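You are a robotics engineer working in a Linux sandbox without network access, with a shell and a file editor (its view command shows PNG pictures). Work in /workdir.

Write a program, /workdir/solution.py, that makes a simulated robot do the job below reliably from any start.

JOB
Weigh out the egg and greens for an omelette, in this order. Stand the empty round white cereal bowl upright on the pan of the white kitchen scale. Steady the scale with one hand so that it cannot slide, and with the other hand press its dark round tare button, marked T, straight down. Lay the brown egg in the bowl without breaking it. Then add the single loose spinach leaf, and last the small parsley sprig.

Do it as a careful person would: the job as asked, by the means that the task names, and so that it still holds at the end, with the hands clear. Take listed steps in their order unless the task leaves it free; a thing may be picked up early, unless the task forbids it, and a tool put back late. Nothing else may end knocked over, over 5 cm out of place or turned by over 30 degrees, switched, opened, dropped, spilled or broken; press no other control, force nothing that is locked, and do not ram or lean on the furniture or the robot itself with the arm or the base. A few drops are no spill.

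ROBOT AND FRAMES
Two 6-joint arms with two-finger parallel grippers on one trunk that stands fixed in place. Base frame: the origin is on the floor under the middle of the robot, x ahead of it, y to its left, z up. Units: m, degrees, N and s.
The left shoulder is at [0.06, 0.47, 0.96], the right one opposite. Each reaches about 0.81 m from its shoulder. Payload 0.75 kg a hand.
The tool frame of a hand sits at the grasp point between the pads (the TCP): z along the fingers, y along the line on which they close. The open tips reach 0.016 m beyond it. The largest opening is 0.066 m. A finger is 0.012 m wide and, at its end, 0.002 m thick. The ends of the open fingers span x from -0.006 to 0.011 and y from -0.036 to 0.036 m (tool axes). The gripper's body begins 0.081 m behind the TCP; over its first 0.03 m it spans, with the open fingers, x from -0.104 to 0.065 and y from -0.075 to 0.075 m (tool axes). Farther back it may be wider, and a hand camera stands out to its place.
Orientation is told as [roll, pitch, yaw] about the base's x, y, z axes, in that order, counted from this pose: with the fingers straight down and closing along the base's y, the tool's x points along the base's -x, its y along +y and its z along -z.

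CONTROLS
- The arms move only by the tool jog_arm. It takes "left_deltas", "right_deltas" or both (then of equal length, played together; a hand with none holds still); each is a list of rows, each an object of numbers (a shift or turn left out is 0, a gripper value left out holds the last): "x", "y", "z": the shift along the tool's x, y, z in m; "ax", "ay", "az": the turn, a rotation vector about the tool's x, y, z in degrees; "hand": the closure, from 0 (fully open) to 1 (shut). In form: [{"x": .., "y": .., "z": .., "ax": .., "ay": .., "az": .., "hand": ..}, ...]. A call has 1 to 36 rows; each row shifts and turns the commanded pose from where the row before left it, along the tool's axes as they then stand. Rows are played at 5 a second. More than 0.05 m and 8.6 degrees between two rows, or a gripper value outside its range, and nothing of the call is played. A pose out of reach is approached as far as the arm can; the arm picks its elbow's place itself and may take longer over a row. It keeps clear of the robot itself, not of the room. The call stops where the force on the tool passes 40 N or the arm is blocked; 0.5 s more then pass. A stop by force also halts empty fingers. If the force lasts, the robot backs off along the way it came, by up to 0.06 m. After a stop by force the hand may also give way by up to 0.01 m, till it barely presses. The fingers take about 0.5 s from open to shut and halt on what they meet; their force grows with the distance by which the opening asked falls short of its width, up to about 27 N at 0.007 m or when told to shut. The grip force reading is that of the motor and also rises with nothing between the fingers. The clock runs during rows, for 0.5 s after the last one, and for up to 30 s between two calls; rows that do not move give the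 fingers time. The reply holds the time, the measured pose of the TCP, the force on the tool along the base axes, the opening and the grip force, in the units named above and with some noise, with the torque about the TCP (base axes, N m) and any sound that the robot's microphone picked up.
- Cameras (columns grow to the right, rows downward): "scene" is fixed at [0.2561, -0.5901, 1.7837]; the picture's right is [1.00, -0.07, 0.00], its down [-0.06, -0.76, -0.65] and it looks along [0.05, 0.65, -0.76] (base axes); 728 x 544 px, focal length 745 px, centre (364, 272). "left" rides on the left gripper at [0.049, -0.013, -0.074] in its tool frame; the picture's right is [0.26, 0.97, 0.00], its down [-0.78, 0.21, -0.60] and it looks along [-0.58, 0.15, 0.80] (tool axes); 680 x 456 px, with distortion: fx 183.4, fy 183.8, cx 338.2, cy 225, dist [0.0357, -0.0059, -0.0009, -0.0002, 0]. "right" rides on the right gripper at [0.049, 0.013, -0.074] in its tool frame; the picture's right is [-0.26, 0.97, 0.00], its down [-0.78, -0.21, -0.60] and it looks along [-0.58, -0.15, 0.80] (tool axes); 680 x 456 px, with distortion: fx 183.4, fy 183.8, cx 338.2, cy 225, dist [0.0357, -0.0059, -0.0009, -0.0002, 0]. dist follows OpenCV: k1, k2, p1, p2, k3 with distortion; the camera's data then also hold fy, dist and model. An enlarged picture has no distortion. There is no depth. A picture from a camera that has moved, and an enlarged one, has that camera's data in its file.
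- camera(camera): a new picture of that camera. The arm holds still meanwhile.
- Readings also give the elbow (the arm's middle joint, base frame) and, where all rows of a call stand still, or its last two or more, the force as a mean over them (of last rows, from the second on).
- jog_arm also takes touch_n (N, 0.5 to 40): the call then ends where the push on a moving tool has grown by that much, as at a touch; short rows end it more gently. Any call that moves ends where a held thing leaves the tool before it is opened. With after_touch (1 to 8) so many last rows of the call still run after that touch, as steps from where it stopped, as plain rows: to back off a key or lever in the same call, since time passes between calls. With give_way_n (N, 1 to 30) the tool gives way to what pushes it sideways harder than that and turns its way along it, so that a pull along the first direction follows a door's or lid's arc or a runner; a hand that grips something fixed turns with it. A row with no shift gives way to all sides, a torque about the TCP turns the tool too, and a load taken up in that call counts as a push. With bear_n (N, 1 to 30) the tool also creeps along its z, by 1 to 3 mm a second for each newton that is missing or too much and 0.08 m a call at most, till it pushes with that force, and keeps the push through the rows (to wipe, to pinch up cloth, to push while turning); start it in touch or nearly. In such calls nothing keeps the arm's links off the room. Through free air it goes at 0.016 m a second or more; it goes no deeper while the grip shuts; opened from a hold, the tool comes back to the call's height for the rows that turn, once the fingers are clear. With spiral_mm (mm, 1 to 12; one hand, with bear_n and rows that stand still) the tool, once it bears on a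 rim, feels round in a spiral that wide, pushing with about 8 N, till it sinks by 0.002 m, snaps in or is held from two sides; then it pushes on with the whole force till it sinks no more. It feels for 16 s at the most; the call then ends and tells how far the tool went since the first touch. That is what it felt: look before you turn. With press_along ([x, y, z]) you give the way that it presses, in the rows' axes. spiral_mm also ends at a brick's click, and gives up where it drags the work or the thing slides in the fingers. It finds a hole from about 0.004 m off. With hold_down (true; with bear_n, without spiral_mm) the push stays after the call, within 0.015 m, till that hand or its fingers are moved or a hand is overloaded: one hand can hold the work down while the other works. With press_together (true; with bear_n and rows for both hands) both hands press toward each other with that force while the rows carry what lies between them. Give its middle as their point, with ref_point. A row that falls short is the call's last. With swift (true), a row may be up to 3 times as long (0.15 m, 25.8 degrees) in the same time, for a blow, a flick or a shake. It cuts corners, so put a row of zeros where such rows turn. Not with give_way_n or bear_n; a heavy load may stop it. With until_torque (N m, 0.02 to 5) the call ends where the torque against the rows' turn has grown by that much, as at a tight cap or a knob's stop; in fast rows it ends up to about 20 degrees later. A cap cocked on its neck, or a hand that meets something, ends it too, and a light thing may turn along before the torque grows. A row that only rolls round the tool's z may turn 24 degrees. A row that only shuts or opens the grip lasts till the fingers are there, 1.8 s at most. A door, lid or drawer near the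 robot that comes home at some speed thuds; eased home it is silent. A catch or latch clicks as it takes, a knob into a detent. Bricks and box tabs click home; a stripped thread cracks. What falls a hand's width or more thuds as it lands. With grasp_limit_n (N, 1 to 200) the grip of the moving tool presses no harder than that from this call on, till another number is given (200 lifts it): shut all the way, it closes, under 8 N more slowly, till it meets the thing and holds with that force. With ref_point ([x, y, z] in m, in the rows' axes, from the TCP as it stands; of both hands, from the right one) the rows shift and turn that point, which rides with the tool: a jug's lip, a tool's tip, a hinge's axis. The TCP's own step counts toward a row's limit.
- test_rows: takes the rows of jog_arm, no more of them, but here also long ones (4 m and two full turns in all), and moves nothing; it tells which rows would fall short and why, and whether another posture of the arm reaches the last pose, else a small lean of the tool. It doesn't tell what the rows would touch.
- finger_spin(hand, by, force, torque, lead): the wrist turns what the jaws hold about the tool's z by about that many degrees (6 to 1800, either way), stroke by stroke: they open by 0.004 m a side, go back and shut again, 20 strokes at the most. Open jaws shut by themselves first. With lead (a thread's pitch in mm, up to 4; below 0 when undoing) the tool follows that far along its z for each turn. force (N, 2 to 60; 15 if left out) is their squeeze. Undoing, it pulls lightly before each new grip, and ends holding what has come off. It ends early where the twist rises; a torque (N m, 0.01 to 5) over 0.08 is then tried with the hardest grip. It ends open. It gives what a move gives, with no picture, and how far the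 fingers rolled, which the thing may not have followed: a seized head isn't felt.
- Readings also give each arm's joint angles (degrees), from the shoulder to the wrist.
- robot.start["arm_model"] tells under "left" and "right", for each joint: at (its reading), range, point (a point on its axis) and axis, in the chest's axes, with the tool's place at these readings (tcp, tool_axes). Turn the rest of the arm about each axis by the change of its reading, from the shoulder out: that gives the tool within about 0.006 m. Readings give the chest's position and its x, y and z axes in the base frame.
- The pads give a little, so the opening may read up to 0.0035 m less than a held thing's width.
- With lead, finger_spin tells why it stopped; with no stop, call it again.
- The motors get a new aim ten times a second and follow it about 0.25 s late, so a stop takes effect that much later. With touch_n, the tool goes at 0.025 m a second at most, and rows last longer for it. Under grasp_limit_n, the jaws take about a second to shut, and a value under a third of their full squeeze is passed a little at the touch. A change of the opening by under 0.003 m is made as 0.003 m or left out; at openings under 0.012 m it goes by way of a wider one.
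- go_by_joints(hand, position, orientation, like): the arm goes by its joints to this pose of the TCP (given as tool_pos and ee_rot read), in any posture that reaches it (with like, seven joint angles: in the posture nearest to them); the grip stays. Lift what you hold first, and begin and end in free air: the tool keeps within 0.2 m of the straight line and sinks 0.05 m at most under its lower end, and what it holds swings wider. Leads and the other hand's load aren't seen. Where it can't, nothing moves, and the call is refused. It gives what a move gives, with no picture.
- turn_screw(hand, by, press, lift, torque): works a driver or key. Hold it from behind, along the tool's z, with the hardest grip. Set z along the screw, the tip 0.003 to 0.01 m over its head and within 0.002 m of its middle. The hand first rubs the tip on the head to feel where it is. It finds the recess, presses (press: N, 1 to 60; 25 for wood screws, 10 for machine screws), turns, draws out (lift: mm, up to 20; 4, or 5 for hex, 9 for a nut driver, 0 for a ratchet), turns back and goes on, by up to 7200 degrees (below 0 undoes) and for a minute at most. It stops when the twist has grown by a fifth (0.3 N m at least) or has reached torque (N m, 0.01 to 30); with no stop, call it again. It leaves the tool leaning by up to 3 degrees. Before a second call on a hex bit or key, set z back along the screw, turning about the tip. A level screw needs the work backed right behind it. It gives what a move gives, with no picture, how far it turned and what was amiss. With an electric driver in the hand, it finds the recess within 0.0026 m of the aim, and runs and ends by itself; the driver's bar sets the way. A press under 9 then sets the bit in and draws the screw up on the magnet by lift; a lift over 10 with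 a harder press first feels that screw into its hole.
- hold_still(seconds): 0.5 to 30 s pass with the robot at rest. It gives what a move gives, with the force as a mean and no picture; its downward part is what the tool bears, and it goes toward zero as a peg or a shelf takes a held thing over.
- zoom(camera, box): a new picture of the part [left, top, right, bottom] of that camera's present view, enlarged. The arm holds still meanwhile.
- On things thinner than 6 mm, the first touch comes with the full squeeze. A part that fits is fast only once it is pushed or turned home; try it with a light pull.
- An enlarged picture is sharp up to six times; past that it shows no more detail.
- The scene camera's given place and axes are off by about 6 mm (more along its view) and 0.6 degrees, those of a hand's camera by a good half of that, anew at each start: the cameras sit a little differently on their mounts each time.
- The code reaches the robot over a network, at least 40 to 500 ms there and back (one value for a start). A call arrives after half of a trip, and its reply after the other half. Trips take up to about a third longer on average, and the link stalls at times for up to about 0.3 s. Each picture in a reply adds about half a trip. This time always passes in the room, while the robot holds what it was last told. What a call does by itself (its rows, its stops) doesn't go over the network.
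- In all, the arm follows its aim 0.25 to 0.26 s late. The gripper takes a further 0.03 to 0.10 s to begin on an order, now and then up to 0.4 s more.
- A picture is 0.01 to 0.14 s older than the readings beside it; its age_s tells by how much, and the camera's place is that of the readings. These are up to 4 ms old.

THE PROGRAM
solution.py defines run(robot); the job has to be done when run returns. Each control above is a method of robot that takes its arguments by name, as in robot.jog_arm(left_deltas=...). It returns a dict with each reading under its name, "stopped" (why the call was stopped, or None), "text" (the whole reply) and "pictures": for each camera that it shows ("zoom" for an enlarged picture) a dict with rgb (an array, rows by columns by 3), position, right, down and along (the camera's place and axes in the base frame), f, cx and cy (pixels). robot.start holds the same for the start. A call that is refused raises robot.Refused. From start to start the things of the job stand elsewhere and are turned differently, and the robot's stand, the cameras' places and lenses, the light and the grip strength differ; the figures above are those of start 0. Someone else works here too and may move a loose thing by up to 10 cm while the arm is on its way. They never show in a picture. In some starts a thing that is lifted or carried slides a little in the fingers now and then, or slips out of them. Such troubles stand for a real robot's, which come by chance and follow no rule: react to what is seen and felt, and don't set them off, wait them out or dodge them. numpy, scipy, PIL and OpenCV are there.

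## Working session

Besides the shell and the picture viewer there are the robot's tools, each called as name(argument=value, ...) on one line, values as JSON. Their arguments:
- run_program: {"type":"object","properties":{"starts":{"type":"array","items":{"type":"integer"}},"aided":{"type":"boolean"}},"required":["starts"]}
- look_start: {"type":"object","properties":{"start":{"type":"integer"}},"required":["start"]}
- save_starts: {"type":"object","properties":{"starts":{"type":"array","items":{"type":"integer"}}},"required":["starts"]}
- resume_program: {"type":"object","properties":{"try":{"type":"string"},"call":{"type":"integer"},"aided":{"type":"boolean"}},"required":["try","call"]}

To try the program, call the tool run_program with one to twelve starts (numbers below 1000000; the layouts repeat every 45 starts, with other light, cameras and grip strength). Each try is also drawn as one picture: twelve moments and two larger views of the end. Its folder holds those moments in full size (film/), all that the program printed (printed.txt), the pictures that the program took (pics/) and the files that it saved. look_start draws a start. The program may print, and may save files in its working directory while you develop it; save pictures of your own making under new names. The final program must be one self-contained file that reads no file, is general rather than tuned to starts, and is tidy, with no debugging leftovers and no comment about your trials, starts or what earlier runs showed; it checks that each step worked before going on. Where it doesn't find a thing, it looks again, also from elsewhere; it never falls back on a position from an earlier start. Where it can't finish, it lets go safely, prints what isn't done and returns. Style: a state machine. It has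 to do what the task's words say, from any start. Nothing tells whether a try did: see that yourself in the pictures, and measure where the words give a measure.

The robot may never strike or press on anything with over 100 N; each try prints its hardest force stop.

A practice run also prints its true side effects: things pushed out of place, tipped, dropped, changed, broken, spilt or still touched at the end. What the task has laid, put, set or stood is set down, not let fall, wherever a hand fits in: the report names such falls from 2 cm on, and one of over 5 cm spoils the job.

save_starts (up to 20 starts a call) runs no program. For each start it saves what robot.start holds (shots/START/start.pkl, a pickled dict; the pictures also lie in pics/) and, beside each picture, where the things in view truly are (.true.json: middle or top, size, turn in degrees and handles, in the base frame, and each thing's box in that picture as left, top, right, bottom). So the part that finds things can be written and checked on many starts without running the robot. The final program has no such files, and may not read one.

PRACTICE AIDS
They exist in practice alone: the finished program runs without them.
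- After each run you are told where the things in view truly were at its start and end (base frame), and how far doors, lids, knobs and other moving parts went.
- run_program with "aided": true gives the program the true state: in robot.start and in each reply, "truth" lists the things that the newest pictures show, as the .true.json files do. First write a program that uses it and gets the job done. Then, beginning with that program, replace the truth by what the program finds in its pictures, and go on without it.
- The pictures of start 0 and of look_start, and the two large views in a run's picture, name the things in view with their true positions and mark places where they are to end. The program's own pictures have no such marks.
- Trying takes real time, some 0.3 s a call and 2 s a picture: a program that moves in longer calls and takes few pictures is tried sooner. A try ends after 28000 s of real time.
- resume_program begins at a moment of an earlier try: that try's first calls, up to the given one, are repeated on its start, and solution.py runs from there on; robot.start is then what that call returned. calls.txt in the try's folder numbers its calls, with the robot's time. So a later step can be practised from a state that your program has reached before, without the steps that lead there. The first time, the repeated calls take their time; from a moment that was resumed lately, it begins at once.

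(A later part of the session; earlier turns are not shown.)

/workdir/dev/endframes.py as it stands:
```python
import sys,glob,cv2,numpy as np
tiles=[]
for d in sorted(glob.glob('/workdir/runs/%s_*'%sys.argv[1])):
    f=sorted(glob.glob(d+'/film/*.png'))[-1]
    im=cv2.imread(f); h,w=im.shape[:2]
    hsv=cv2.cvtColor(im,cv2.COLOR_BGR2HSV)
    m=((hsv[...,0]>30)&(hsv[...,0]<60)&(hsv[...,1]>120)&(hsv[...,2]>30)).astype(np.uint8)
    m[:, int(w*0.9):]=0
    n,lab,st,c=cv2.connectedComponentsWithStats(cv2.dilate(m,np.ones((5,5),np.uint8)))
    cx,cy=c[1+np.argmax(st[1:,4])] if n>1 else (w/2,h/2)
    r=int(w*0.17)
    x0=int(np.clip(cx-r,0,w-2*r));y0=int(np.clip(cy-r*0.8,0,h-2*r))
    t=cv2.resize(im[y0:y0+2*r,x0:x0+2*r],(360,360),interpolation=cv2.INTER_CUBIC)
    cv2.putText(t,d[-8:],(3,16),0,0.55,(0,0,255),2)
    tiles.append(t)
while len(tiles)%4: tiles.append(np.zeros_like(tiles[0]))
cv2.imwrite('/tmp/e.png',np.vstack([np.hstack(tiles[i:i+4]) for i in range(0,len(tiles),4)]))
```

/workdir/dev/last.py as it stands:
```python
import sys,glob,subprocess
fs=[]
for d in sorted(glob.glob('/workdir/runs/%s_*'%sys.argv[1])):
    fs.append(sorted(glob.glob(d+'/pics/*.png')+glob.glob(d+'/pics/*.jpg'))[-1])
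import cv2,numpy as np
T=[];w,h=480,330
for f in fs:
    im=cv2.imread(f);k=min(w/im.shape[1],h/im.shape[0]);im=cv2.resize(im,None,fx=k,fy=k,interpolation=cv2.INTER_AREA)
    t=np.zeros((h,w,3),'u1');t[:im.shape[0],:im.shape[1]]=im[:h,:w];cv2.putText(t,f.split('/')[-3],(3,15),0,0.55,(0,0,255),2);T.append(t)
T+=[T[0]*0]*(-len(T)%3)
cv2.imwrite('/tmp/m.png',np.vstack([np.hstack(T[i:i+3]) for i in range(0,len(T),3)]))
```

run_program(starts=[301,211,31,278,279,83,220,252,203,238])

```text
start 301: the program ran to its end; ended at 375 s after 249 calls; force stops 0; side effects: none; picture: runs/074_start301/film.png
truly, at the start (base frame, m): cereal bowl middle [0.512, 0.19, 0.934], turned -84.0 degrees; kitchen scale pan top [0.576, -0.121, 0.918], turned 93.0 degrees; kitchen scale middle [0.594, -0.12, 0.909], turned 93.0 degrees; kitchen scale tare button middle [0.677, -0.06, 0.919], slid to -0.0 (shut 0.0, open 0.002); egg middle [0.382, -0.253, 0.919], turned -66.0 degrees; spinach leaf middle [0.512, -0.369, 0.904], turned 134.0 degrees; parsley sprig middle [0.375, -0.017, 0.921], turned 148.0 degrees
truly, at the end (base frame, m): cereal bowl middle [0.557, -0.093, 0.952], turned -113.0 degrees; kitchen scale pan top [0.573, -0.085, 0.918], turned 118.0 degrees; kitchen scale middle [0.589, -0.076, 0.909], turned 118.0 degrees; kitchen scale tare button middle [0.64, 0.012, 0.919], slid to -0.0 (shut 0.0, open 0.002); egg middle [0.562, -0.09, 0.945], turned -57.0 degrees; spinach leaf middle [0.54, -0.112, 0.949], turned 179.0 degrees; parsley sprig middle [0.58, -0.113, 0.973], turned -134.0 degrees
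truly, parts that move: kitchen scale tare button slides from 0 (shut) to 2 (open) mm: -0 at the start, -0 to 2 on the way, -0 at the end; top right island drawer slides from 0 (shut) to 475 (open) mm: 0 at the start, 0 to 0 on the way, 0 at the end; dial turns from 0 (shut) to 355 (open) degrees: 0 at the start, 0 to 0 on the way, 0 at the end; second right island drawer slides from 0 (shut) to 475 (open) mm: 0 at the start, 0 to 0 on the way, 0 at the end; third right island drawer slides from 0 (shut) to 475 (open) mm: 0 at the start, 0 to 0 on the way, 0 at the end
All done.

start 211: the program ran to its end; ended at 433 s after 252 calls; force stops 0; side effects: none; picture: runs/074_start211/film.png
truly, at the start (base frame, m): cereal bowl middle [0.512, 0.19, 0.934], turned -84.0 degrees; kitchen scale pan top [0.576, -0.121, 0.918], turned 93.0 degrees; kitchen scale middle [0.594, -0.12, 0.909], turned 93.0 degrees; kitchen scale tare button middle [0.677, -0.061, 0.919], slid to -0.0 (shut 0.0, open 0.002); egg middle [0.382, -0.253, 0.919], turned -66.0 degrees; spinach leaf middle [0.512, -0.369, 0.904], turned 134.0 degrees; parsley sprig middle [0.375, -0.017, 0.921], turned 148.0 degrees
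truly, at the end (base frame, m): cereal bowl middle [0.547, -0.097, 0.952], turned -114.0 degrees; kitchen scale pan top [0.564, -0.088, 0.918], turned 116.0 degrees; kitchen scale middle [0.58, -0.081, 0.909], turned 116.0 degrees; kitchen scale tare button middle [0.634, 0.006, 0.919], slid to -0.0 (shut 0.0, open 0.002); egg middle [0.567, -0.084, 0.947], turned 98.0 degrees; spinach leaf middle [0.545, -0.114, 0.942], turned 177.0 degrees; parsley sprig middle [0.542, -0.072, 0.976], turned 171.0 degrees
truly, parts that move: kitchen scale tare button slides from 0 (shut) to 2 (open) mm: -0 at the start, -0 to 2 on the way, -0 at the end; top right island drawer slides from 0 (shut) to 475 (open) mm: 0 at the start, 0 to 0 on the way, 0 at the end; dial turns from 0 (shut) to 355 (open) degrees: 0 at the start, 0 to 0 on the way, 0 at the end; second right island drawer slides from 0 (shut) to 475 (open) mm: 0 at the start, 0 to 0 on the way, 0 at the end; third right island drawer slides from 0 (shut) to 475 (open) mm: 0 at the start, 0 to 0 on the way, 0 at the end
All done.

start 31: the program ran to its end; ended at 379 s after 260 calls; force stops 0; side effects: none; picture: runs/074_start31/film.png
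truly, at the start (base frame, m): cereal bowl middle [0.512, 0.19, 0.934], turned -84.0 degrees; kitchen scale pan top [0.576, -0.121, 0.918], turned 93.0 degrees; kitchen scale middle [0.594, -0.12, 0.909], turned 93.0 degrees; kitchen scale tare button middle [0.677, -0.06, 0.919], slid to -0.0 (shut 0.0, open 0.002); egg middle [0.382, -0.253, 0.919], turned -66.0 degrees; spinach leaf middle [0.512, -0.369, 0.904], turned 134.0 degrees; parsley sprig middle [0.375, -0.017, 0.921], turned 148.0 degrees
truly, at the end (base frame, m): cereal bowl middle [0.56, -0.093, 0.952], turned -118.0 degrees; kitchen scale pan top [0.563, -0.088, 0.918], turned 116.0 degrees; kitchen scale middle [0.58, -0.08, 0.909], turned 116.0 degrees; kitchen scale tare button middle [0.633, 0.007, 0.919], slid to -0.0 (shut 0.0, open 0.002); egg middle [0.572, -0.085, 0.945], turned -60.0 degrees; spinach leaf middle [0.543, -0.097, 0.951], turned -134.0 degrees; parsley sprig middle [0.571, -0.125, 0.967], turned -135.0 degrees
truly, parts that move: kitchen scale tare button slides from 0 (shut) to 2 (open) mm: -0 at the start, -0 to 2 on the way, -0 at the end; top right island drawer slides from 0 (shut) to 475 (open) mm: 0 at the start, 0 to 0 on the way, 0 at the end; dial turns from 0 (shut) to 355 (open) degrees: 0 at the start, 0 to 0 on the way, 0 at the end; second right island drawer slides from 0 (shut) to 475 (open) mm: 0 at the start, 0 to 0 on the way, 0 at the end; third right island drawer slides from 0 (shut) to 475 (open) mm: 0 at the start, 0 to 0 on the way, 0 at the end
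While standing the bowl on the scale: it is no longer where it was.
All done.

start 278: the program ran to its end; ended at 329 s after 178 calls; force stops 0; side effects: none; picture: runs/074_start278/film.png
truly, at the start (base frame, m): cereal bowl middle [0.312, 0.237, 0.934], turned 106.0 degrees; kitchen scale pan top [0.468, -0.06, 0.918], turned -90.0 degrees; kitchen scale middle [0.45, -0.06, 0.909], turned -90.0 degrees; kitchen scale tare button middle [0.364, -0.115, 0.919], slid to -0.0 (shut 0.0, open 0.002); egg middle [0.55, -0.242, 0.919], turned 147.0 degrees; spinach leaf middle [0.305, -0.309, 0.904], turned -173.0 degrees; parsley sprig middle [0.276, -0.023, 0.921], turned -85.0 degrees; top right island drawer middle [0.477, -0.03, 0.779], slid to 0.0 (shut 0.0, open 0.475)
truly, at the end (base frame, m): cereal bowl middle [0.476, -0.067, 0.952], turned 98.0 degrees; kitchen scale pan top [0.468, -0.06, 0.918], turned -90.0 degrees; kitchen scale middle [0.45, -0.06, 0.909], turned -90.0 degrees; kitchen scale tare button middle [0.364, -0.115, 0.919], slid to -0.0 (shut 0.0, open 0.002); egg middle [0.489, -0.054, 0.945], turned 129.0 degrees; spinach leaf middle [0.473, -0.089, 0.944], turned -177.0 degrees; parsley sprig middle [0.485, -0.091, 0.972], turned -175.0 degrees; china garlic spoon middle [0.585, 0.595, 0.916], turned -59.0 degrees; square dinner plate middle [0.659, 0.403, 0.914], turned -83.0 degrees; china salt spoon middle [0.635, 0.619, 0.916], turned -57.0 degrees
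truly, parts that move: kitchen scale tare button slides from 0 (shut) to 2 (open) mm: -0 at the start, -0 to 2 on the way, -0 at the end; top right island drawer slides from 0 (shut) to 475 (open) mm: 0 at the start, 0 to 0 on the way, 0 at the end; second right island drawer slides from 0 (shut) to 475 (open) mm: 0 at the start, 0 to 0 on the way, 0 at the end; dial turns from 0 (shut) to 355 (open) degrees: 0 at the start, 0 to 0 on the way, 0 at the end
All done.

start 279: the program ran to its end; ended at 255 s after 177 calls; force stops 0; side effects: none; picture: runs/074_start279/film.png
truly, at the start (base frame, m): cereal bowl middle [0.394, 0.254, 0.934], turned -56.0 degrees; kitchen scale pan top [0.518, -0.06, 0.918], turned -90.0 degrees; kitchen scale middle [0.5, -0.06, 0.909], turned -90.0 degrees; kitchen scale tare button middle [0.414, -0.115, 0.919], slid to -0.0 (shut 0.0, open 0.002); egg middle [0.469, -0.254, 0.919], turned -112.0 degrees; spinach leaf middle [0.479, -0.221, 0.904], turned 105.0 degrees; parsley sprig middle [0.324, 0.065, 0.921], turned 107.0 degrees
truly, at the end (base frame, m): cereal bowl middle [0.495, -0.036, 0.952], turned -77.0 degrees; kitchen scale pan top [0.518, -0.06, 0.918], turned -90.0 degrees; kitchen scale middle [0.5, -0.06, 0.909], turned -90.0 degrees; kitchen scale tare button middle [0.414, -0.115, 0.919], slid to -0.0 (shut 0.0, open 0.002); egg middle [0.507, -0.027, 0.945], turned -52.0 degrees; spinach leaf middle [0.48, -0.052, 0.952], turned 45.0 degrees; parsley sprig middle [0.496, -0.005, 0.982], turned 149.0 degrees; china garlic spoon middle [0.635, 0.595, 0.916], turned -59.0 degrees
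truly, parts that move: kitchen scale tare button slides from 0 (shut) to 2 (open) mm: -0 at the start, -0 to 2 on the way, -0 at the end; top right island drawer slides from 0 (shut) to 475 (open) mm: 0 at the start, 0 to 0 on the way, 0 at the end; second right island drawer slides from 0 (shut) to 475 (open) mm: 0 at the start, 0 to 0 on the way, 0 at the end; dial turns from 0 (shut) to 355 (open) degrees: 0 at the start, 0 to 0 on the way, 0 at the end
All done.

start 83: the program ran to its end; ended at 255 s after 172 calls; force stops 0; side effects: none; picture: runs/074_start83/film.png
truly, at the start (base frame, m): cereal bowl middle [0.474, 0.174, 0.934], turned 176.0 degrees; kitchen scale pan top [0.383, -0.102, 0.918], turned -180.0 degrees; kitchen scale middle [0.383, -0.084, 0.909], turned -180.0 degrees; kitchen scale tare button middle [0.328, 0.002, 0.919], slid to -0.0 (shut 0.0, open 0.002); egg middle [0.496, -0.305, 0.919], turned 132.0 degrees; spinach leaf middle [0.368, -0.314, 0.904], turned -82.0 degrees; parsley sprig middle [0.337, 0.107, 0.921], turned -74.0 degrees
truly, at the end (base frame, m): cereal bowl middle [0.387, -0.104, 0.952], turned 149.0 degrees; kitchen scale pan top [0.383, -0.102, 0.918], turned -180.0 degrees; kitchen scale middle [0.383, -0.084, 0.909], turned -180.0 degrees; kitchen scale tare button middle [0.328, 0.002, 0.919], slid to -0.0 (shut 0.0, open 0.002); egg middle [0.399, -0.092, 0.945], turned 134.0 degrees; spinach leaf middle [0.403, -0.132, 0.95], turned 127.0 degrees; parsley sprig middle [0.375, -0.095, 0.965], turned 32.0 degrees; china garlic spoon middle [0.635, 0.595, 0.916], turned -59.0 degrees
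truly, parts that move: kitchen scale tare button slides from 0 (shut) to 2 (open) mm: -0 at the start, -0 to 2 on the way, -0 at the end; top right island drawer slides from 0 (shut) to 475 (open) mm: 0 at the start, 0 to 0 on the way, 0 at the end; second right island drawer slides from 0 (shut) to 475 (open) mm: 0 at the start, 0 to 0 on the way, 0 at the end
All done.

start 220: the program ran to its end; ended at 259 s after 177 calls; force stops 0; side effects: none; picture: runs/074_start220/film.png
truly, at the start (base frame, m): cereal bowl middle [0.43, 0.2, 0.934], turned -90.0 degrees; kitchen scale pan top [0.457, -0.043, 0.918], turned 177.0 degrees; kitchen scale middle [0.458, -0.025, 0.909], turned 177.0 degrees; kitchen scale tare button middle [0.407, 0.064, 0.919], slid to -0.0 (shut 0.0, open 0.002); egg middle [0.439, -0.176, 0.919], turned -174.0 degrees; spinach leaf middle [0.312, -0.194, 0.904], turned -143.0 degrees; parsley sprig middle [0.269, 0.106, 0.921], turned 66.0 degrees; top right island drawer middle [0.477, 0.02, 0.779], slid to 0.0 (shut 0.0, open 0.475)
truly, at the end (base frame, m): cereal bowl middle [0.47, -0.05, 0.952], turned -101.0 degrees; kitchen scale pan top [0.457, -0.043, 0.918], turned 177.0 degrees; kitchen scale middle [0.458, -0.025, 0.909], turned 177.0 degrees; kitchen scale tare button middle [0.407, 0.064, 0.919], slid to -0.0 (shut 0.0, open 0.002); egg middle [0.483, -0.035, 0.945], turned 135.0 degrees; spinach leaf middle [0.471, -0.076, 0.95], turned 151.0 degrees; parsley sprig middle [0.445, -0.025, 0.97], turned 134.0 degrees; china garlic spoon middle [0.585, 0.645, 0.916], turned -59.0 degrees; square dinner plate middle [0.659, 0.453, 0.914], turned -83.0 degrees; china salt spoon middle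 [0.635, 0.669, 0.916], turned -57.0 degrees
truly, parts that move: kitchen scale tare button slides from 0 (shut) to 2 (open) mm: -0 at the start, -0 to 2 on the way, -0 at the end; top right island drawer slides from 0 (shut) to 475 (open) mm: 0 at the start, 0 to 0 on the way, 0 at the end; dial turns from 0 (shut) to 355 (open) degrees: 0 at the start, 0 to 0 on the way, 0 at the end
All done.

start 252: the program ran to its end; ended at 339 s after 234 calls; force stops 0; side effects: none; picture: runs/074_start252/film.png
truly, at the start (base frame, m): cereal bowl middle [0.48, 0.25, 0.934], turned -90.0 degrees; kitchen scale pan top [0.518, 0.04, 0.918], turned -90.0 degrees; kitchen scale middle [0.5, 0.04, 0.909], turned -90.0 degrees; kitchen scale tare button middle [0.414, -0.015, 0.919], slid to -0.0 (shut 0.0, open 0.002); egg middle [0.404, -0.185, 0.919], turned -12.0 degrees; spinach leaf middle [0.342, -0.109, 0.904], turned 123.0 degrees; parsley sprig middle [0.311, 0.238, 0.921], turned 73.0 degrees
truly, at the end (base frame, m): cereal bowl middle [0.519, 0.044, 0.952], turned -101.0 degrees; kitchen scale pan top [0.518, 0.04, 0.918], turned -90.0 degrees; kitchen scale middle [0.5, 0.04, 0.909], turned -90.0 degrees; kitchen scale tare button middle [0.414, -0.015, 0.919], slid to -0.0 (shut 0.0, open 0.002); egg middle [0.526, 0.036, 0.945], turned 43.0 degrees; spinach leaf middle [0.494, 0.045, 0.946], turned 86.0 degrees; parsley sprig middle [0.52, 0.023, 0.983], turned 75.0 degrees
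truly, parts that move: kitchen scale tare button slides from 0 (shut) to 2 (open) mm: -0 at the start, -0 to 2 on the way, -0 at the end; top right island drawer slides from 0 (shut) to 475 (open) mm: 0 at the start, 0 to 0 on the way, 0 at the end; second right island drawer slides from 0 (shut) to 475 (open) mm: 0 at the start, 0 to 0 on the way, 0 at the end; dial turns from 0 (shut) to 355 (open) degrees: 0 at the start, 0 to 0 on the way, 0 at the end
All done.

start 203: the program ran to its end; ended at 370 s after 181 calls; force stops 0; side effects: none; picture: runs/074_start203/film.png
truly, at the start (base frame, m): cereal bowl middle [0.42, 0.209, 0.934], turned 3.0 degrees; kitchen scale pan top [0.434, -0.089, 0.918], turned 75.0 degrees; kitchen scale middle [0.451, -0.094, 0.909], turned 75.0 degrees; kitchen scale tare button middle [0.548, -0.063, 0.919], slid to -0.0 (shut 0.0, open 0.002); egg middle [0.414, -0.285, 0.919], turned 113.0 degrees; spinach leaf middle [0.259, -0.18, 0.904], turned -2.0 degrees; parsley sprig middle [0.278, 0.183, 0.921], turned 84.0 degrees
truly, at the end (base frame, m): cereal bowl middle [0.415, -0.082, 0.952], turned -22.0 degrees; kitchen scale pan top [0.434, -0.089, 0.918], turned 75.0 degrees; kitchen scale middle [0.451, -0.094, 0.909], turned 75.0 degrees; kitchen scale tare button middle [0.548, -0.063, 0.919], slid to -0.0 (shut 0.0, open 0.002); egg middle [0.425, -0.067, 0.945], turned 135.0 degrees; spinach leaf middle [0.42, -0.098, 0.952], turned -40.0 degrees; parsley sprig middle [0.404, -0.082, 0.96], turned 58.0 degrees; china garlic spoon middle [0.585, 0.645, 0.916], turned -59.0 degrees; square dinner plate middle [0.659, 0.452, 0.914], turned -83.0 degrees; china salt spoon middle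 [0.636, 0.669, 0.916], turned -57.0 degrees
truly, parts that move: kitchen scale tare button slides from 0 (shut) to 2 (open) mm: -0 at the start, -0 to 2 on the way, -0 at the end; top right island drawer slides from 0 (shut) to 475 (open) mm: 0 at the start, 0 to 0 on the way, 0 at the end; dial turns from 0 (shut) to 355 (open) degrees: 0 at the start, 0 to 0 on the way, 0 at the end; second right island drawer slides from 0 (shut) to 475 (open) mm: 0 at the start, 0 to 0 on the way, 0 at the end
All done.

start 238: the program ran to its end; ended at 279 s after 178 calls; force stops 0; side effects: none; picture: runs/074_start238/film.png
truly, at the start (base frame, m): cereal bowl middle [0.45, 0.202, 0.934], turned -7.0 degrees; kitchen scale pan top [0.471, -0.048, 0.918], turned 180.0 degrees; kitchen scale middle [0.471, -0.03, 0.909], turned 180.0 degrees; kitchen scale tare button middle [0.416, 0.056, 0.919], slid to -0.0 (shut 0.0, open 0.002); egg middle [0.299, -0.203, 0.919], turned -22.0 degrees; spinach leaf middle [0.318, -0.077, 0.904], turned -102.0 degrees; parsley sprig middle [0.296, 0.261, 0.921], turned 171.0 degrees; top right island drawer middle [0.477, 0.07, 0.779], slid to 0.0 (shut 0.0, open 0.475)
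truly, at the end (base frame, m): cereal bowl middle [0.468, -0.059, 0.952], turned -22.0 degrees; kitchen scale pan top [0.471, -0.048, 0.918], turned 180.0 degrees; kitchen scale middle [0.471, -0.03, 0.909], turned 180.0 degrees; kitchen scale tare button middle [0.416, 0.056, 0.919], slid to -0.0 (shut 0.0, open 0.002); egg middle [0.477, -0.05, 0.945], turned -49.0 degrees; spinach leaf middle [0.476, -0.078, 0.946], turned -177.0 degrees; parsley sprig middle [0.449, -0.08, 0.973], turned 136.0 degrees; square dinner plate middle [0.659, 0.503, 0.914], turned -83.0 degrees
truly, parts that move: kitchen scale tare button slides from 0 (shut) to 2 (open) mm: -0 at the start, -0 to 2 on the way, -0 at the end; top right island drawer slides from 0 (shut) to 475 (open) mm: 0 at the start, 0 to 0 on the way, 0 at the end; dial turns from 0 (shut) to 355 (open) degrees: 0 at the start, 0 to 0 on the way, 0 at the end; second right island drawer slides from 0 (shut) to 475 (open) mm: 0 at the start, 0 to 0 on the way, 0 at the end; third right island drawer slides from 0 (shut) to 475 (open) mm: 0 at the start, 0 to 0 on the way, 0 at the end
All done.
```

```bash
cd /workdir && python3 dev/last.py 074 && python3 dev/endframes.py 074 && python3 -c "
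import cv2
im=cv2.imread('/tmp/m.png'); cv2.imwrite('/tmp/m074.png',cv2.resize(im,None,fx=.75,fy=.75,interpolation=cv2.INTER_AREA))"
```

```text
(no output)
```

View /tmp/m074.png

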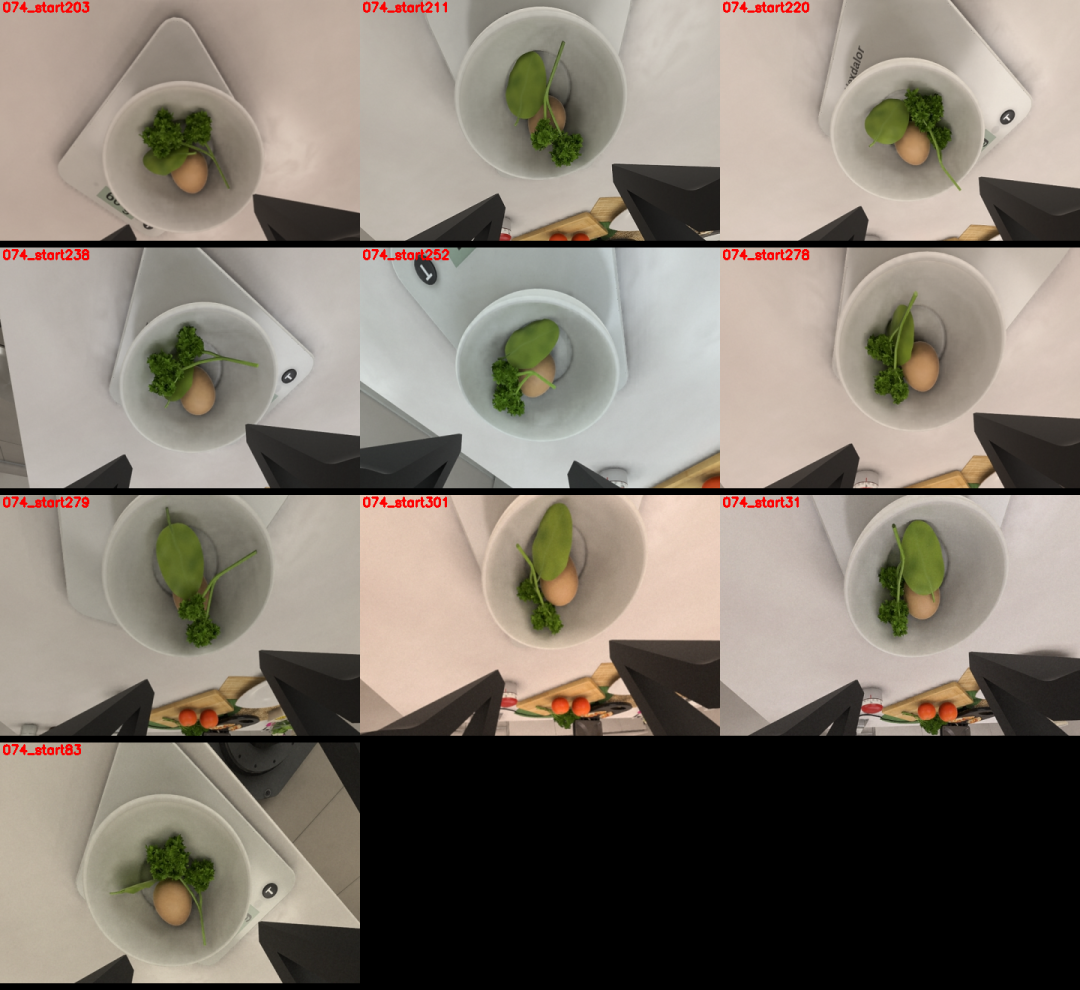

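run_program(starts=[308,309,310,311,312,313,314,315,316,317,318,319])

```text
start 308: the program ran to its end; ended at 323 s after 165 calls; force stops 0; side effects: none; picture: runs/075_start308/film.png
truly, at the start (base frame, m): cereal bowl middle [0.474, 0.174, 0.934], turned 176.0 degrees; kitchen scale pan top [0.383, -0.102, 0.918], turned 180.0 degrees; kitchen scale middle [0.383, -0.084, 0.909], turned 180.0 degrees; kitchen scale tare button middle [0.328, 0.002, 0.919], slid to -0.0 (shut 0.0, open 0.002); egg middle [0.496, -0.305, 0.919], turned 132.0 degrees; spinach leaf middle [0.368, -0.314, 0.904], turned -82.0 degrees; parsley sprig middle [0.337, 0.107, 0.921], turned -74.0 degrees
truly, at the end (base frame, m): cereal bowl middle [0.385, -0.106, 0.952], turned 150.0 degrees; kitchen scale pan top [0.383, -0.102, 0.918], turned 180.0 degrees; kitchen scale middle [0.383, -0.084, 0.909], turned 180.0 degrees; kitchen scale tare button middle [0.328, 0.002, 0.919], slid to -0.0 (shut 0.0, open 0.002); egg middle [0.394, -0.092, 0.945], turned 134.0 degrees; spinach leaf middle [0.401, -0.122, 0.946], turned -146.0 degrees; parsley sprig middle [0.381, -0.102, 0.947], turned -23.0 degrees; china garlic spoon middle [0.635, 0.595, 0.916], turned -59.0 degrees
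truly, parts that move: kitchen scale tare button slides from 0 (shut) to 2 (open) mm: -0 at the start, -0 to 2 on the way, -0 at the end; top right island drawer slides from 0 (shut) to 475 (open) mm: 0 at the start, 0 to 0 on the way, 0 at the end; second right island drawer slides from 0 (shut) to 475 (open) mm: 0 at the start, 0 to 0 on the way, 0 at the end
While adding the parsley sprig: the left arm was stopped in row 20 (left hand): the held thing left the tool.
All done.

start 309: the program ran to its end; ended at 333 s after 214 calls; force stops 1, the hardest at 40 N; side effects: none; picture: runs/075_start309/film.png
truly, at the start (base frame, m): cereal bowl middle [0.48, 0.25, 0.934], turned -90.0 degrees; kitchen scale pan top [0.548, -0.031, 0.918], turned -91.0 degrees; kitchen scale middle [0.53, -0.031, 0.909], turned -91.0 degrees; kitchen scale tare button middle [0.443, -0.084, 0.919], slid to -0.0 (shut 0.0, open 0.002); egg middle [0.463, -0.16, 0.919], turned -74.0 degrees; spinach leaf middle [0.346, -0.103, 0.904], turned 42.0 degrees; parsley sprig middle [0.332, 0.259, 0.921], turned 83.0 degrees; top right island drawer middle [0.527, 0.07, 0.779], slid to 0.0 (shut 0.0, open 0.475)
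truly, at the end (base frame, m): cereal bowl middle [0.533, -0.037, 0.952], turned -140.0 degrees; kitchen scale pan top [0.548, -0.031, 0.918], turned -91.0 degrees; kitchen scale middle [0.53, -0.031, 0.909], turned -91.0 degrees; kitchen scale tare button middle [0.443, -0.084, 0.919], slid to -0.0 (shut 0.0, open 0.002); egg middle [0.543, -0.026, 0.945], turned -79.0 degrees; spinach leaf middle [0.539, -0.053, 0.945], turned 8.0 degrees; parsley sprig middle [0.524, -0.049, 0.973], turned 70.0 degrees
truly, parts that move: kitchen scale tare button slides from 0 (shut) to 2 (open) mm: -0 at the start, -0 to 2 on the way, -0 at the end; top right island drawer slides from 0 (shut) to 475 (open) mm: 0 at the start, 0 to 0 on the way, 0 at the end; second right island drawer slides from 0 (shut) to 475 (open) mm: 0 at the start, 0 to 0 on the way, 0 at the end; dial turns from 0 (shut) to 355 (open) degrees: 0 at the start, 0 to 0 on the way, 0 at the end
While laying the egg in the bowl: the right arm was stopped in row 3 (right hand): the force on the tool passed its limit at 40 N (the readings are from after the stop).
All done.

start 310: the program ran to its end; ended at 293 s after 190 calls; force stops 0; side effects: none; picture: runs/075_start310/film.png
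truly, at the start (base frame, m): cereal bowl middle [0.43, 0.2, 0.934], turned -90.0 degrees; kitchen scale pan top [0.457, -0.043, 0.918], turned 177.0 degrees; kitchen scale middle [0.458, -0.025, 0.909], turned 177.0 degrees; kitchen scale tare button middle [0.407, 0.064, 0.919], slid to -0.0 (shut 0.0, open 0.002); egg middle [0.439, -0.176, 0.919], turned -174.0 degrees; spinach leaf middle [0.312, -0.194, 0.904], turned -143.0 degrees; parsley sprig middle [0.269, 0.106, 0.921], turned 66.0 degrees; top right island drawer middle [0.477, 0.02, 0.779], slid to 0.0 (shut 0.0, open 0.475)
truly, at the end (base frame, m): cereal bowl middle [0.456, -0.056, 0.952], turned -103.0 degrees; kitchen scale pan top [0.457, -0.043, 0.918], turned 177.0 degrees; kitchen scale middle [0.458, -0.025, 0.909], turned 177.0 degrees; kitchen scale tare button middle [0.407, 0.064, 0.919], slid to -0.0 (shut 0.0, open 0.002); egg middle [0.467, -0.04, 0.945], turned 146.0 degrees; spinach leaf middle [0.46, -0.078, 0.945], turned -165.0 degrees; parsley sprig middle [0.454, -0.084, 0.975], turned 153.0 degrees; china garlic spoon middle [0.585, 0.645, 0.916], turned -59.0 degrees; square dinner plate middle [0.659, 0.452, 0.914], turned -83.0 degrees; china salt spoon middle [0.636, 0.669, 0.916], turned -57.0 degrees
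truly, parts that move: kitchen scale tare button slides from 0 (shut) to 2 (open) mm: -0 at the start, -0 to 2 on the way, -0 at the end; top right island drawer slides from 0 (shut) to 475 (open) mm: 0 at the start, 0 to 0 on the way, 0 at the end; dial turns from 0 (shut) to 355 (open) degrees: 0 at the start, 0 to 0 on the way, 0 at the end; second right island drawer slides from 0 (shut) to 475 (open) mm: 0 at the start, 0 to 0 on the way, 0 at the end; third right island drawer slides from 0 (shut) to 475 (open) mm: 0 at the start, 0 to 0 on the way, 0 at the end
All done.

start 311: the program ran to its end; ended at 349 s after 178 calls; force stops 0; side effects: none; picture: runs/075_start311/film.png
truly, at the start (base frame, m): cereal bowl middle [0.32, 0.293, 0.934], turned -173.0 degrees; kitchen scale pan top [0.466, 0.016, 0.918], turned 78.0 degrees; kitchen scale middle [0.484, 0.012, 0.909], turned 78.0 degrees; kitchen scale tare button middle [0.58, 0.048, 0.919], slid to -0.0 (shut 0.0, open 0.002); egg middle [0.526, -0.206, 0.919], turned 168.0 degrees; spinach leaf middle [0.271, -0.178, 0.904], turned 117.0 degrees; parsley sprig middle [0.273, 0.038, 0.921], turned -77.0 degrees; top right island drawer middle [0.477, 0.02, 0.779], slid to 0.0 (shut 0.0, open 0.475)
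truly, at the end (base frame, m): cereal bowl middle [0.463, 0.008, 0.952], turned 174.0 degrees; kitchen scale pan top [0.466, 0.016, 0.918], turned 78.0 degrees; kitchen scale middle [0.484, 0.012, 0.909], turned 78.0 degrees; kitchen scale tare button middle [0.58, 0.048, 0.919], slid to -0.0 (shut 0.0, open 0.002); egg middle [0.473, 0.021, 0.945], turned 137.0 degrees; spinach leaf middle [0.471, -0.012, 0.948], turned -38.0 degrees; parsley sprig middle [0.446, 0.009, 0.966], turned 65.0 degrees; china garlic spoon middle [0.585, 0.645, 0.916], turned -59.0 degrees; square dinner plate middle [0.659, 0.453, 0.914], turned -83.0 degrees; china salt spoon middle [0.635, 0.669, 0.916], turned -57.0 degrees
truly, parts that move: kitchen scale tare button slides from 0 (shut) to 2 (open) mm: -0 at the start, -0 to 2 on the way, -0 at the end; top right island drawer slides from 0 (shut) to 475 (open) mm: 0 at the start, 0 to 0 on the way, 0 at the end; dial turns from 0 (shut) to 355 (open) degrees: 0 at the start, 0 to 0 on the way, 0 at the end; second right island drawer slides from 0 (shut) to 475 (open) mm: 0 at the start, 0 to 0 on the way, 0 at the end
All done.

start 312: the program ran to its end; ended at 404 s after 244 calls; force stops 0; side effects: none; picture: runs/075_start312/film.png
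truly, at the start (base frame, m): cereal bowl middle [0.43, 0.25, 0.934], turned -90.0 degrees; kitchen scale pan top [0.511, 0.067, 0.918], turned -86.0 degrees; kitchen scale middle [0.493, 0.066, 0.909], turned -86.0 degrees; kitchen scale tare button middle [0.412, 0.004, 0.919], slid to -0.0 (shut 0.0, open 0.002); egg middle [0.519, -0.212, 0.919], turned 102.0 degrees; spinach leaf middle [0.316, -0.177, 0.904], turned -75.0 degrees; parsley sprig middle [0.274, 0.235, 0.921], turned 9.0 degrees; top right island drawer middle [0.477, 0.07, 0.779], slid to 0.0 (shut 0.0, open 0.475)
truly, at the end (base frame, m): cereal bowl middle [0.512, 0.073, 0.952], turned -99.0 degrees; kitchen scale pan top [0.511, 0.067, 0.918], turned -85.0 degrees; kitchen scale middle [0.493, 0.066, 0.909], turned -85.0 degrees; kitchen scale tare button middle [0.412, 0.004, 0.919], slid to -0.0 (shut 0.0, open 0.002); egg middle [0.522, 0.062, 0.945], turned 56.0 degrees; spinach leaf middle [0.489, 0.064, 0.946], turned -62.0 degrees; parsley sprig middle [0.502, 0.056, 0.974], turned 85.0 degrees; square dinner plate middle [0.659, 0.503, 0.914], turned -83.0 degrees; china garlic spoon middle [0.585, 0.695, 0.916], turned -59.0 degrees
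truly, parts that move: kitchen scale tare button slides from 0 (shut) to 2 (open) mm: -0 at the start, -0 to 2 on the way, -0 at the end; top right island drawer slides from 0 (shut) to 475 (open) mm: 0 at the start, 0 to 0 on the way, 0 at the end; dial turns from 0 (shut) to 355 (open) degrees: 0 at the start, 0 to 0 on the way, 0 at the end; second right island drawer slides from 0 (shut) to 475 (open) mm: 0 at the start, 0 to 0 on the way, 0 at the end
All done.

start 313: the program ran to its end; ended at 415 s after 228 calls; force stops 0; side effects: none; picture: runs/075_start313/film.png
truly, at the start (base frame, m): cereal bowl middle [0.456, 0.245, 0.934], turned 178.0 degrees; kitchen scale pan top [0.518, -0.06, 0.918], turned -90.0 degrees; kitchen scale middle [0.5, -0.06, 0.909], turned -90.0 degrees; kitchen scale tare button middle [0.414, -0.115, 0.919], slid to -0.0 (shut 0.0, open 0.002); egg middle [0.56, -0.31, 0.919], turned 73.0 degrees; spinach leaf middle [0.323, -0.266, 0.904], turned -25.0 degrees; parsley sprig middle [0.396, 0.084, 0.921], turned 90.0 degrees
truly, at the end (base frame, m): cereal bowl middle [0.526, -0.07, 0.952], turned 153.0 degrees; kitchen scale pan top [0.518, -0.06, 0.918], turned -90.0 degrees; kitchen scale middle [0.5, -0.06, 0.909], turned -90.0 degrees; kitchen scale tare button middle [0.414, -0.115, 0.919], slid to -0.0 (shut 0.0, open 0.002); egg middle [0.535, -0.06, 0.945], turned 128.0 degrees; spinach leaf middle [0.507, -0.052, 0.945], turned 51.0 degrees; parsley sprig middle [0.514, -0.083, 0.974], turned 91.0 degrees; china garlic spoon middle [0.635, 0.595, 0.916], turned -59.0 degrees
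truly, parts that move: kitchen scale tare button slides from 0 (shut) to 2 (open) mm: -0 at the start, -0 to 2 on the way, -0 at the end; top right island drawer slides from 0 (shut) to 475 (open) mm: 0 at the start, 0 to 0 on the way, 0 at the end; second right island drawer slides from 0 (shut) to 475 (open) mm: 0 at the start, 0 to 0 on the way, 0 at the end; dial turns from 0 (shut) to 355 (open) degrees: 0 at the start, 0 to 0 on the way, 0 at the end
While adding the spinach leaf: the right arm was stopped in row 5 (right hand): the held thing left the tool.
While adding the parsley sprig: the right arm was stopped in row 6 (right hand): the held thing left the tool.
All done.

start 314: the program ran to its end; ended at 289 s after 170 calls; force stops 0; side effects: none; picture: runs/075_start314/film.png
truly, at the start (base frame, m): cereal bowl middle [0.48, 0.25, 0.934], turned -90.0 degrees; kitchen scale pan top [0.478, 0.004, 0.918], turned 101.0 degrees; kitchen scale middle [0.496, 0.007, 0.909], turned 101.0 degrees; kitchen scale tare button middle [0.57, 0.078, 0.919], slid to -0.0 (shut 0.0, open 0.002); egg middle [0.503, -0.2, 0.919], turned 45.0 degrees; spinach leaf middle [0.317, -0.133, 0.904], turned 113.0 degrees; parsley sprig middle [0.329, 0.22, 0.921], turned -44.0 degrees
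truly, at the end (base frame, m): cereal bowl middle [0.468, -0.004, 0.952], turned -116.0 degrees; kitchen scale pan top [0.478, 0.004, 0.918], turned 101.0 degrees; kitchen scale middle [0.496, 0.007, 0.909], turned 101.0 degrees; kitchen scale tare button middle [0.57, 0.077, 0.919], slid to -0.0 (shut 0.0, open 0.002); egg middle [0.48, 0.01, 0.945], turned 123.0 degrees; spinach leaf middle [0.488, -0.017, 0.947], turned 21.0 degrees; parsley sprig middle [0.463, -0.012, 0.959], turned 89.0 degrees
truly, parts that move: kitchen scale tare button slides from 0 (shut) to 2 (open) mm: -0 at the start, -0 to 2 on the way, -0 at the end; top right island drawer slides from 0 (shut) to 475 (open) mm: 0 at the start, 0 to 0 on the way, 0 at the end; dial turns from 0 (shut) to 355 (open) degrees: 0 at the start, 0 to 0 on the way, 0 at the end; second right island drawer slides from 0 (shut) to 475 (open) mm: 0 at the start, 0 to 0 on the way, 0 at the end; third right island drawer slides from 0 (shut) to 475 (open) mm: 0 at the start, 0 to 0 on the way, 0 at the end
All done.

start 315: the program ran to its end; ended at 363 s after 246 calls; force stops 0; side effects: none; picture: runs/075_start315/film.png
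truly, at the start (base frame, m): cereal bowl middle [0.43, 0.3, 0.934], turned -90.0 degrees; kitchen scale pan top [0.463, 0.106, 0.918], turned 87.0 degrees; kitchen scale middle [0.481, 0.105, 0.909], turned 87.0 degrees; kitchen scale tare button middle [0.57, 0.155, 0.919], slid to -0.0 (shut 0.0, open 0.002); egg middle [0.459, -0.195, 0.919], turned 72.0 degrees; spinach leaf middle [0.332, -0.091, 0.904], turned -164.0 degrees; parsley sprig middle [0.28, 0.333, 0.921], turned 66.0 degrees; top right island drawer middle [0.477, 0.12, 0.779], slid to 0.0 (shut 0.0, open 0.475)
truly, at the end (base frame, m): cereal bowl middle [0.459, 0.09, 0.952], turned -113.0 degrees; kitchen scale pan top [0.463, 0.106, 0.918], turned 87.0 degrees; kitchen scale middle [0.481, 0.105, 0.909], turned 87.0 degrees; kitchen scale tare button middle [0.57, 0.155, 0.919], slid to -0.0 (shut 0.0, open 0.002); egg middle [0.465, 0.077, 0.945], turned 41.0 degrees; spinach leaf middle [0.447, 0.109, 0.944], turned 33.0 degrees; parsley sprig middle [0.44, 0.09, 0.977], turned -105.0 degrees; square dinner plate middle [0.659, 0.553, 0.914], turned -83.0 degrees; china garlic spoon middle [0.585, 0.745, 0.916], turned -59.0 degrees
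truly, parts that move: kitchen scale tare button slides from 0 (shut) to 2 (open) mm: -0 at the start, -0 to 2 on the way, -0 at the end; top right island drawer slides from 0 (shut) to 475 (open) mm: 0 at the start, 0 to 0 on the way, 0 at the end; dial turns from 0 (shut) to 355 (open) degrees: 0 at the start, 0 to 0 on the way, 0 at the end; second right island drawer slides from 0 (shut) to 475 (open) mm: 0 at the start, 0 to 0 on the way, 0 at the end
All done.

start 316: the program ran to its end; ended at 270 s after 175 calls; force stops 0; side effects: none; picture: runs/075_start316/film.png
truly, at the start (base frame, m): cereal bowl middle [0.424, 0.247, 0.934], turned -85.0 degrees; kitchen scale pan top [0.491, 0.004, 0.918], turned -133.0 degrees; kitchen scale middle [0.478, 0.016, 0.909], turned -133.0 degrees; kitchen scale tare button middle [0.378, 0.034, 0.919], slid to -0.0 (shut 0.0, open 0.002); egg middle [0.442, -0.151, 0.919], turned 153.0 degrees; spinach leaf middle [0.291, -0.237, 0.904], turned -170.0 degrees; parsley sprig middle [0.28, 0.133, 0.921], turned 92.0 degrees; top right island drawer middle [0.477, 0.02, 0.779], slid to 0.0 (shut 0.0, open 0.475)
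truly, at the end (base frame, m): cereal bowl middle [0.495, -0.01, 0.952], turned -99.0 degrees; kitchen scale pan top [0.491, 0.004, 0.918], turned -133.0 degrees; kitchen scale middle [0.478, 0.016, 0.909], turned -133.0 degrees; egg middle [0.505, -0.001, 0.945], turned 133.0 degrees; spinach leaf middle [0.495, -0.032, 0.946], turned 174.0 degrees; parsley sprig middle [0.486, -0.021, 0.97], turned 57.0 degrees; square dinner plate middle [0.659, 0.452, 0.914], turned -83.0 degrees
truly, parts that move: kitchen scale tare button slides from 0 (shut) to 2 (open) mm: -0 at the start, -0 to 2 on the way, -0 at the end; top right island drawer slides from 0 (shut) to 475 (open) mm: 0 at the start, 0 to 0 on the way, 0 at the end; dial turns from 0 (shut) to 355 (open) degrees: 0 at the start, 0 to 0 on the way, 0 at the end; second right island drawer slides from 0 (shut) to 475 (open) mm: 0 at the start, 0 to 0 on the way, 0 at the end
All done.

start 317: the program ran to its end; ended at 273 s after 177 calls; force stops 0; side effects: none; picture: runs/075_start317/film.png
truly, at the start (base frame, m): cereal bowl middle [0.42, 0.281, 0.934], turned -94.0 degrees; kitchen scale pan top [0.468, -0.01, 0.918], turned -90.0 degrees; kitchen scale middle [0.45, -0.01, 0.909], turned -90.0 degrees; kitchen scale tare button middle [0.364, -0.065, 0.919], slid to -0.0 (shut 0.0, open 0.002); egg middle [0.392, -0.115, 0.919], turned -98.0 degrees; spinach leaf middle [0.257, -0.265, 0.904], turned 69.0 degrees; parsley sprig middle [0.272, 0.047, 0.921], turned -100.0 degrees; top right island drawer middle [0.477, 0.02, 0.779], slid to 0.0 (shut 0.0, open 0.475)
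truly, at the end (base frame, m): cereal bowl middle [0.466, -0.026, 0.952], turned -120.0 degrees; kitchen scale pan top [0.468, -0.009, 0.918], turned -90.0 degrees; kitchen scale middle [0.45, -0.009, 0.909], turned -90.0 degrees; kitchen scale tare button middle [0.364, -0.064, 0.919], slid to -0.0 (shut 0.0, open 0.002); egg middle [0.482, -0.021, 0.945], turned -69.0 degrees; spinach leaf middle [0.446, -0.024, 0.942], turned 84.0 degrees; parsley sprig middle [0.447, -0.031, 0.992], turned 166.0 degrees; china garlic spoon middle [0.585, 0.645, 0.916], turned -59.0 degrees; square dinner plate middle [0.659, 0.453, 0.914], turned -83.0 degrees; china salt spoon middle [0.635, 0.669, 0.916], turned -57.0 degrees
truly, parts that move: kitchen scale tare button slides from 0 (shut) to 2 (open) mm: -0 at the start, -0 to 2 on the way, -0 at the end; top right island drawer slides from 0 (shut) to 475 (open) mm: 0 at the start, 0 to 0 on the way, 0 at the end; second right island drawer slides from 0 (shut) to 475 (open) mm: 0 at the start, 0 to 0 on the way, 0 at the end; dial turns from 0 (shut) to 355 (open) degrees: 0 at the start, 0 to 0 on the way, 0 at the end
All done.

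start 318: the program ran to its end; ended at 285 s after 181 calls; force stops 0; side effects: none; picture: runs/075_start318/film.png
truly, at the start (base frame, m): cereal bowl middle [0.361, 0.276, 0.934], turned -88.0 degrees; kitchen scale pan top [0.465, 0.014, 0.918], turned 1.0 degrees; kitchen scale middle [0.465, -0.004, 0.909], turned 1.0 degrees; kitchen scale tare button middle [0.522, -0.089, 0.919], slid to -0.0 (shut 0.0, open 0.002); egg middle [0.518, -0.227, 0.919], turned -180.0 degrees; spinach leaf middle [0.257, -0.143, 0.904], turned 112.0 degrees; parsley sprig middle [0.292, 0.057, 0.921], turned 114.0 degrees; top right island drawer middle [0.477, 0.02, 0.779], slid to 0.0 (shut 0.0, open 0.475)
truly, at the end (base frame, m): cereal bowl middle [0.464, 0.023, 0.952], turned -103.0 degrees; kitchen scale pan top [0.465, 0.014, 0.918], turned 1.0 degrees; kitchen scale middle [0.465, -0.004, 0.909], turned 1.0 degrees; kitchen scale tare button middle [0.522, -0.089, 0.919], slid to -0.0 (shut 0.0, open 0.002); egg middle [0.474, 0.04, 0.945], turned 138.0 degrees; spinach leaf middle [0.443, 0.037, 0.947], turned 99.0 degrees; parsley sprig middle [0.45, 0.023, 0.964], turned 70.0 degrees; china garlic spoon middle [0.585, 0.645, 0.916], turned -59.0 degrees; square dinner plate middle [0.659, 0.453, 0.914], turned -83.0 degrees; china salt spoon middle [0.635, 0.669, 0.916], turned -57.0 degrees
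truly, parts that move: kitchen scale tare button slides from 0 (shut) to 2 (open) mm: -0 at the start, -0 to 2 on the way, -0 at the end; top right island drawer slides from 0 (shut) to 475 (open) mm: 0 at the start, 0 to 0 on the way, 0 at the end; dial turns from 0 (shut) to 355 (open) degrees: 0 at the start, 0 to 0 on the way, 0 at the end; second right island drawer slides from 0 (shut) to 475 (open) mm: 0 at the start, 0 to 0 on the way, 0 at the end
All done.

start 319: the program ran to its end; ended at 244 s after 175 calls; force stops 0; side effects: none; picture: runs/075_start319/film.png
truly, at the start (base frame, m): cereal bowl middle [0.43, 0.2, 0.934], turned -90.0 degrees; kitchen scale pan top [0.459, 0.004, 0.918], turned -91.0 degrees; kitchen scale middle [0.441, 0.004, 0.909], turned -91.0 degrees; kitchen scale tare button middle [0.354, -0.05, 0.919], slid to -0.0 (shut 0.0, open 0.002); egg middle [0.441, -0.146, 0.919], turned -98.0 degrees; spinach leaf middle [0.294, -0.184, 0.904], turned 23.0 degrees; parsley sprig middle [0.262, 0.209, 0.921], turned 12.0 degrees; top right island drawer middle [0.477, 0.02, 0.779], slid to 0.0 (shut 0.0, open 0.475)
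truly, at the end (base frame, m): cereal bowl middle [0.47, 0.001, 0.952], turned -100.0 degrees; kitchen scale pan top [0.459, 0.004, 0.918], turned -91.0 degrees; kitchen scale middle [0.441, 0.004, 0.909], turned -91.0 degrees; kitchen scale tare button middle [0.354, -0.05, 0.919], slid to -0.0 (shut 0.0, open 0.002); egg middle [0.486, 0.01, 0.945], turned -51.0 degrees; spinach leaf middle [0.452, 0.011, 0.943], turned 74.0 degrees; parsley sprig middle [0.457, 0.0, 0.962], turned 78.0 degrees; china garlic spoon middle [0.585, 0.645, 0.916], turned -59.0 degrees; square dinner plate middle [0.659, 0.453, 0.914], turned -83.0 degrees; china salt spoon middle [0.635, 0.669, 0.916], turned -57.0 degrees
truly, parts that move: kitchen scale tare button slides from 0 (shut) to 2 (open) mm: -0 at the start, -0 to 2 on the way, -0 at the end; top right island drawer slides from 0 (shut) to 475 (open) mm: 0 at the start, 0 to 0 on the way, 0 at the end; second right island drawer slides from 0 (shut) to 475 (open) mm: 0 at the start, 0 to 0 on the way, 0 at the end; dial turns from 0 (shut) to 355 (open) degrees: 0 at the start, 0 to 0 on the way, 0 at the end
All done.
```

```bash
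cd /workdir && python3 dev/last.py 075 && python3 dev/endframes.py 075 && python3 -c "
import cv2
im=cv2.imread('/tmp/m.png'); cv2.imwrite('/tmp/m075.png',cv2.resize(im,None,fx=.8,fy=.8,interpolation=cv2.INTER_AREA))"; ls runs/075_start317/film; tail -25 runs/075_start308/calls.txt | tr '\n' ';'
```

```text
00_0s.png
01_23s.png
02_41s.png
03_58s.png
04_76s.png
05_96s.png
06_115s.png
07_140s.png
08_168s.png
09_196s.png
10_236s.png
11_273s.png
141 260.3 s jog_arm;142 260.7 s zoom;143 265.3 s jog_arm;144 265.8 s zoom;145 267.7 s jog_arm;146 268.2 s zoom;147 270.3 s jog_arm;148 271.9 s jog_arm;149 273.5 s jog_arm;150 275.0 s jog_arm;151 278.7 s jog_arm;152 279.9 s jog_arm;153 282.0 s jog_arm;154 290.7 s jog_arm;155 295.6 s jog_arm;156 299.2 s jog_arm;157 300.6 s jog_arm;158 301.7 s jog_arm;159 302.8 s jog_arm;160 304.0 s jog_arm;161 305.8 s jog_arm;162 313.8 s jog_arm;163 317.9 s jog_arm;164 318.4 s zoom;165 323.0 s jog_arm;
```

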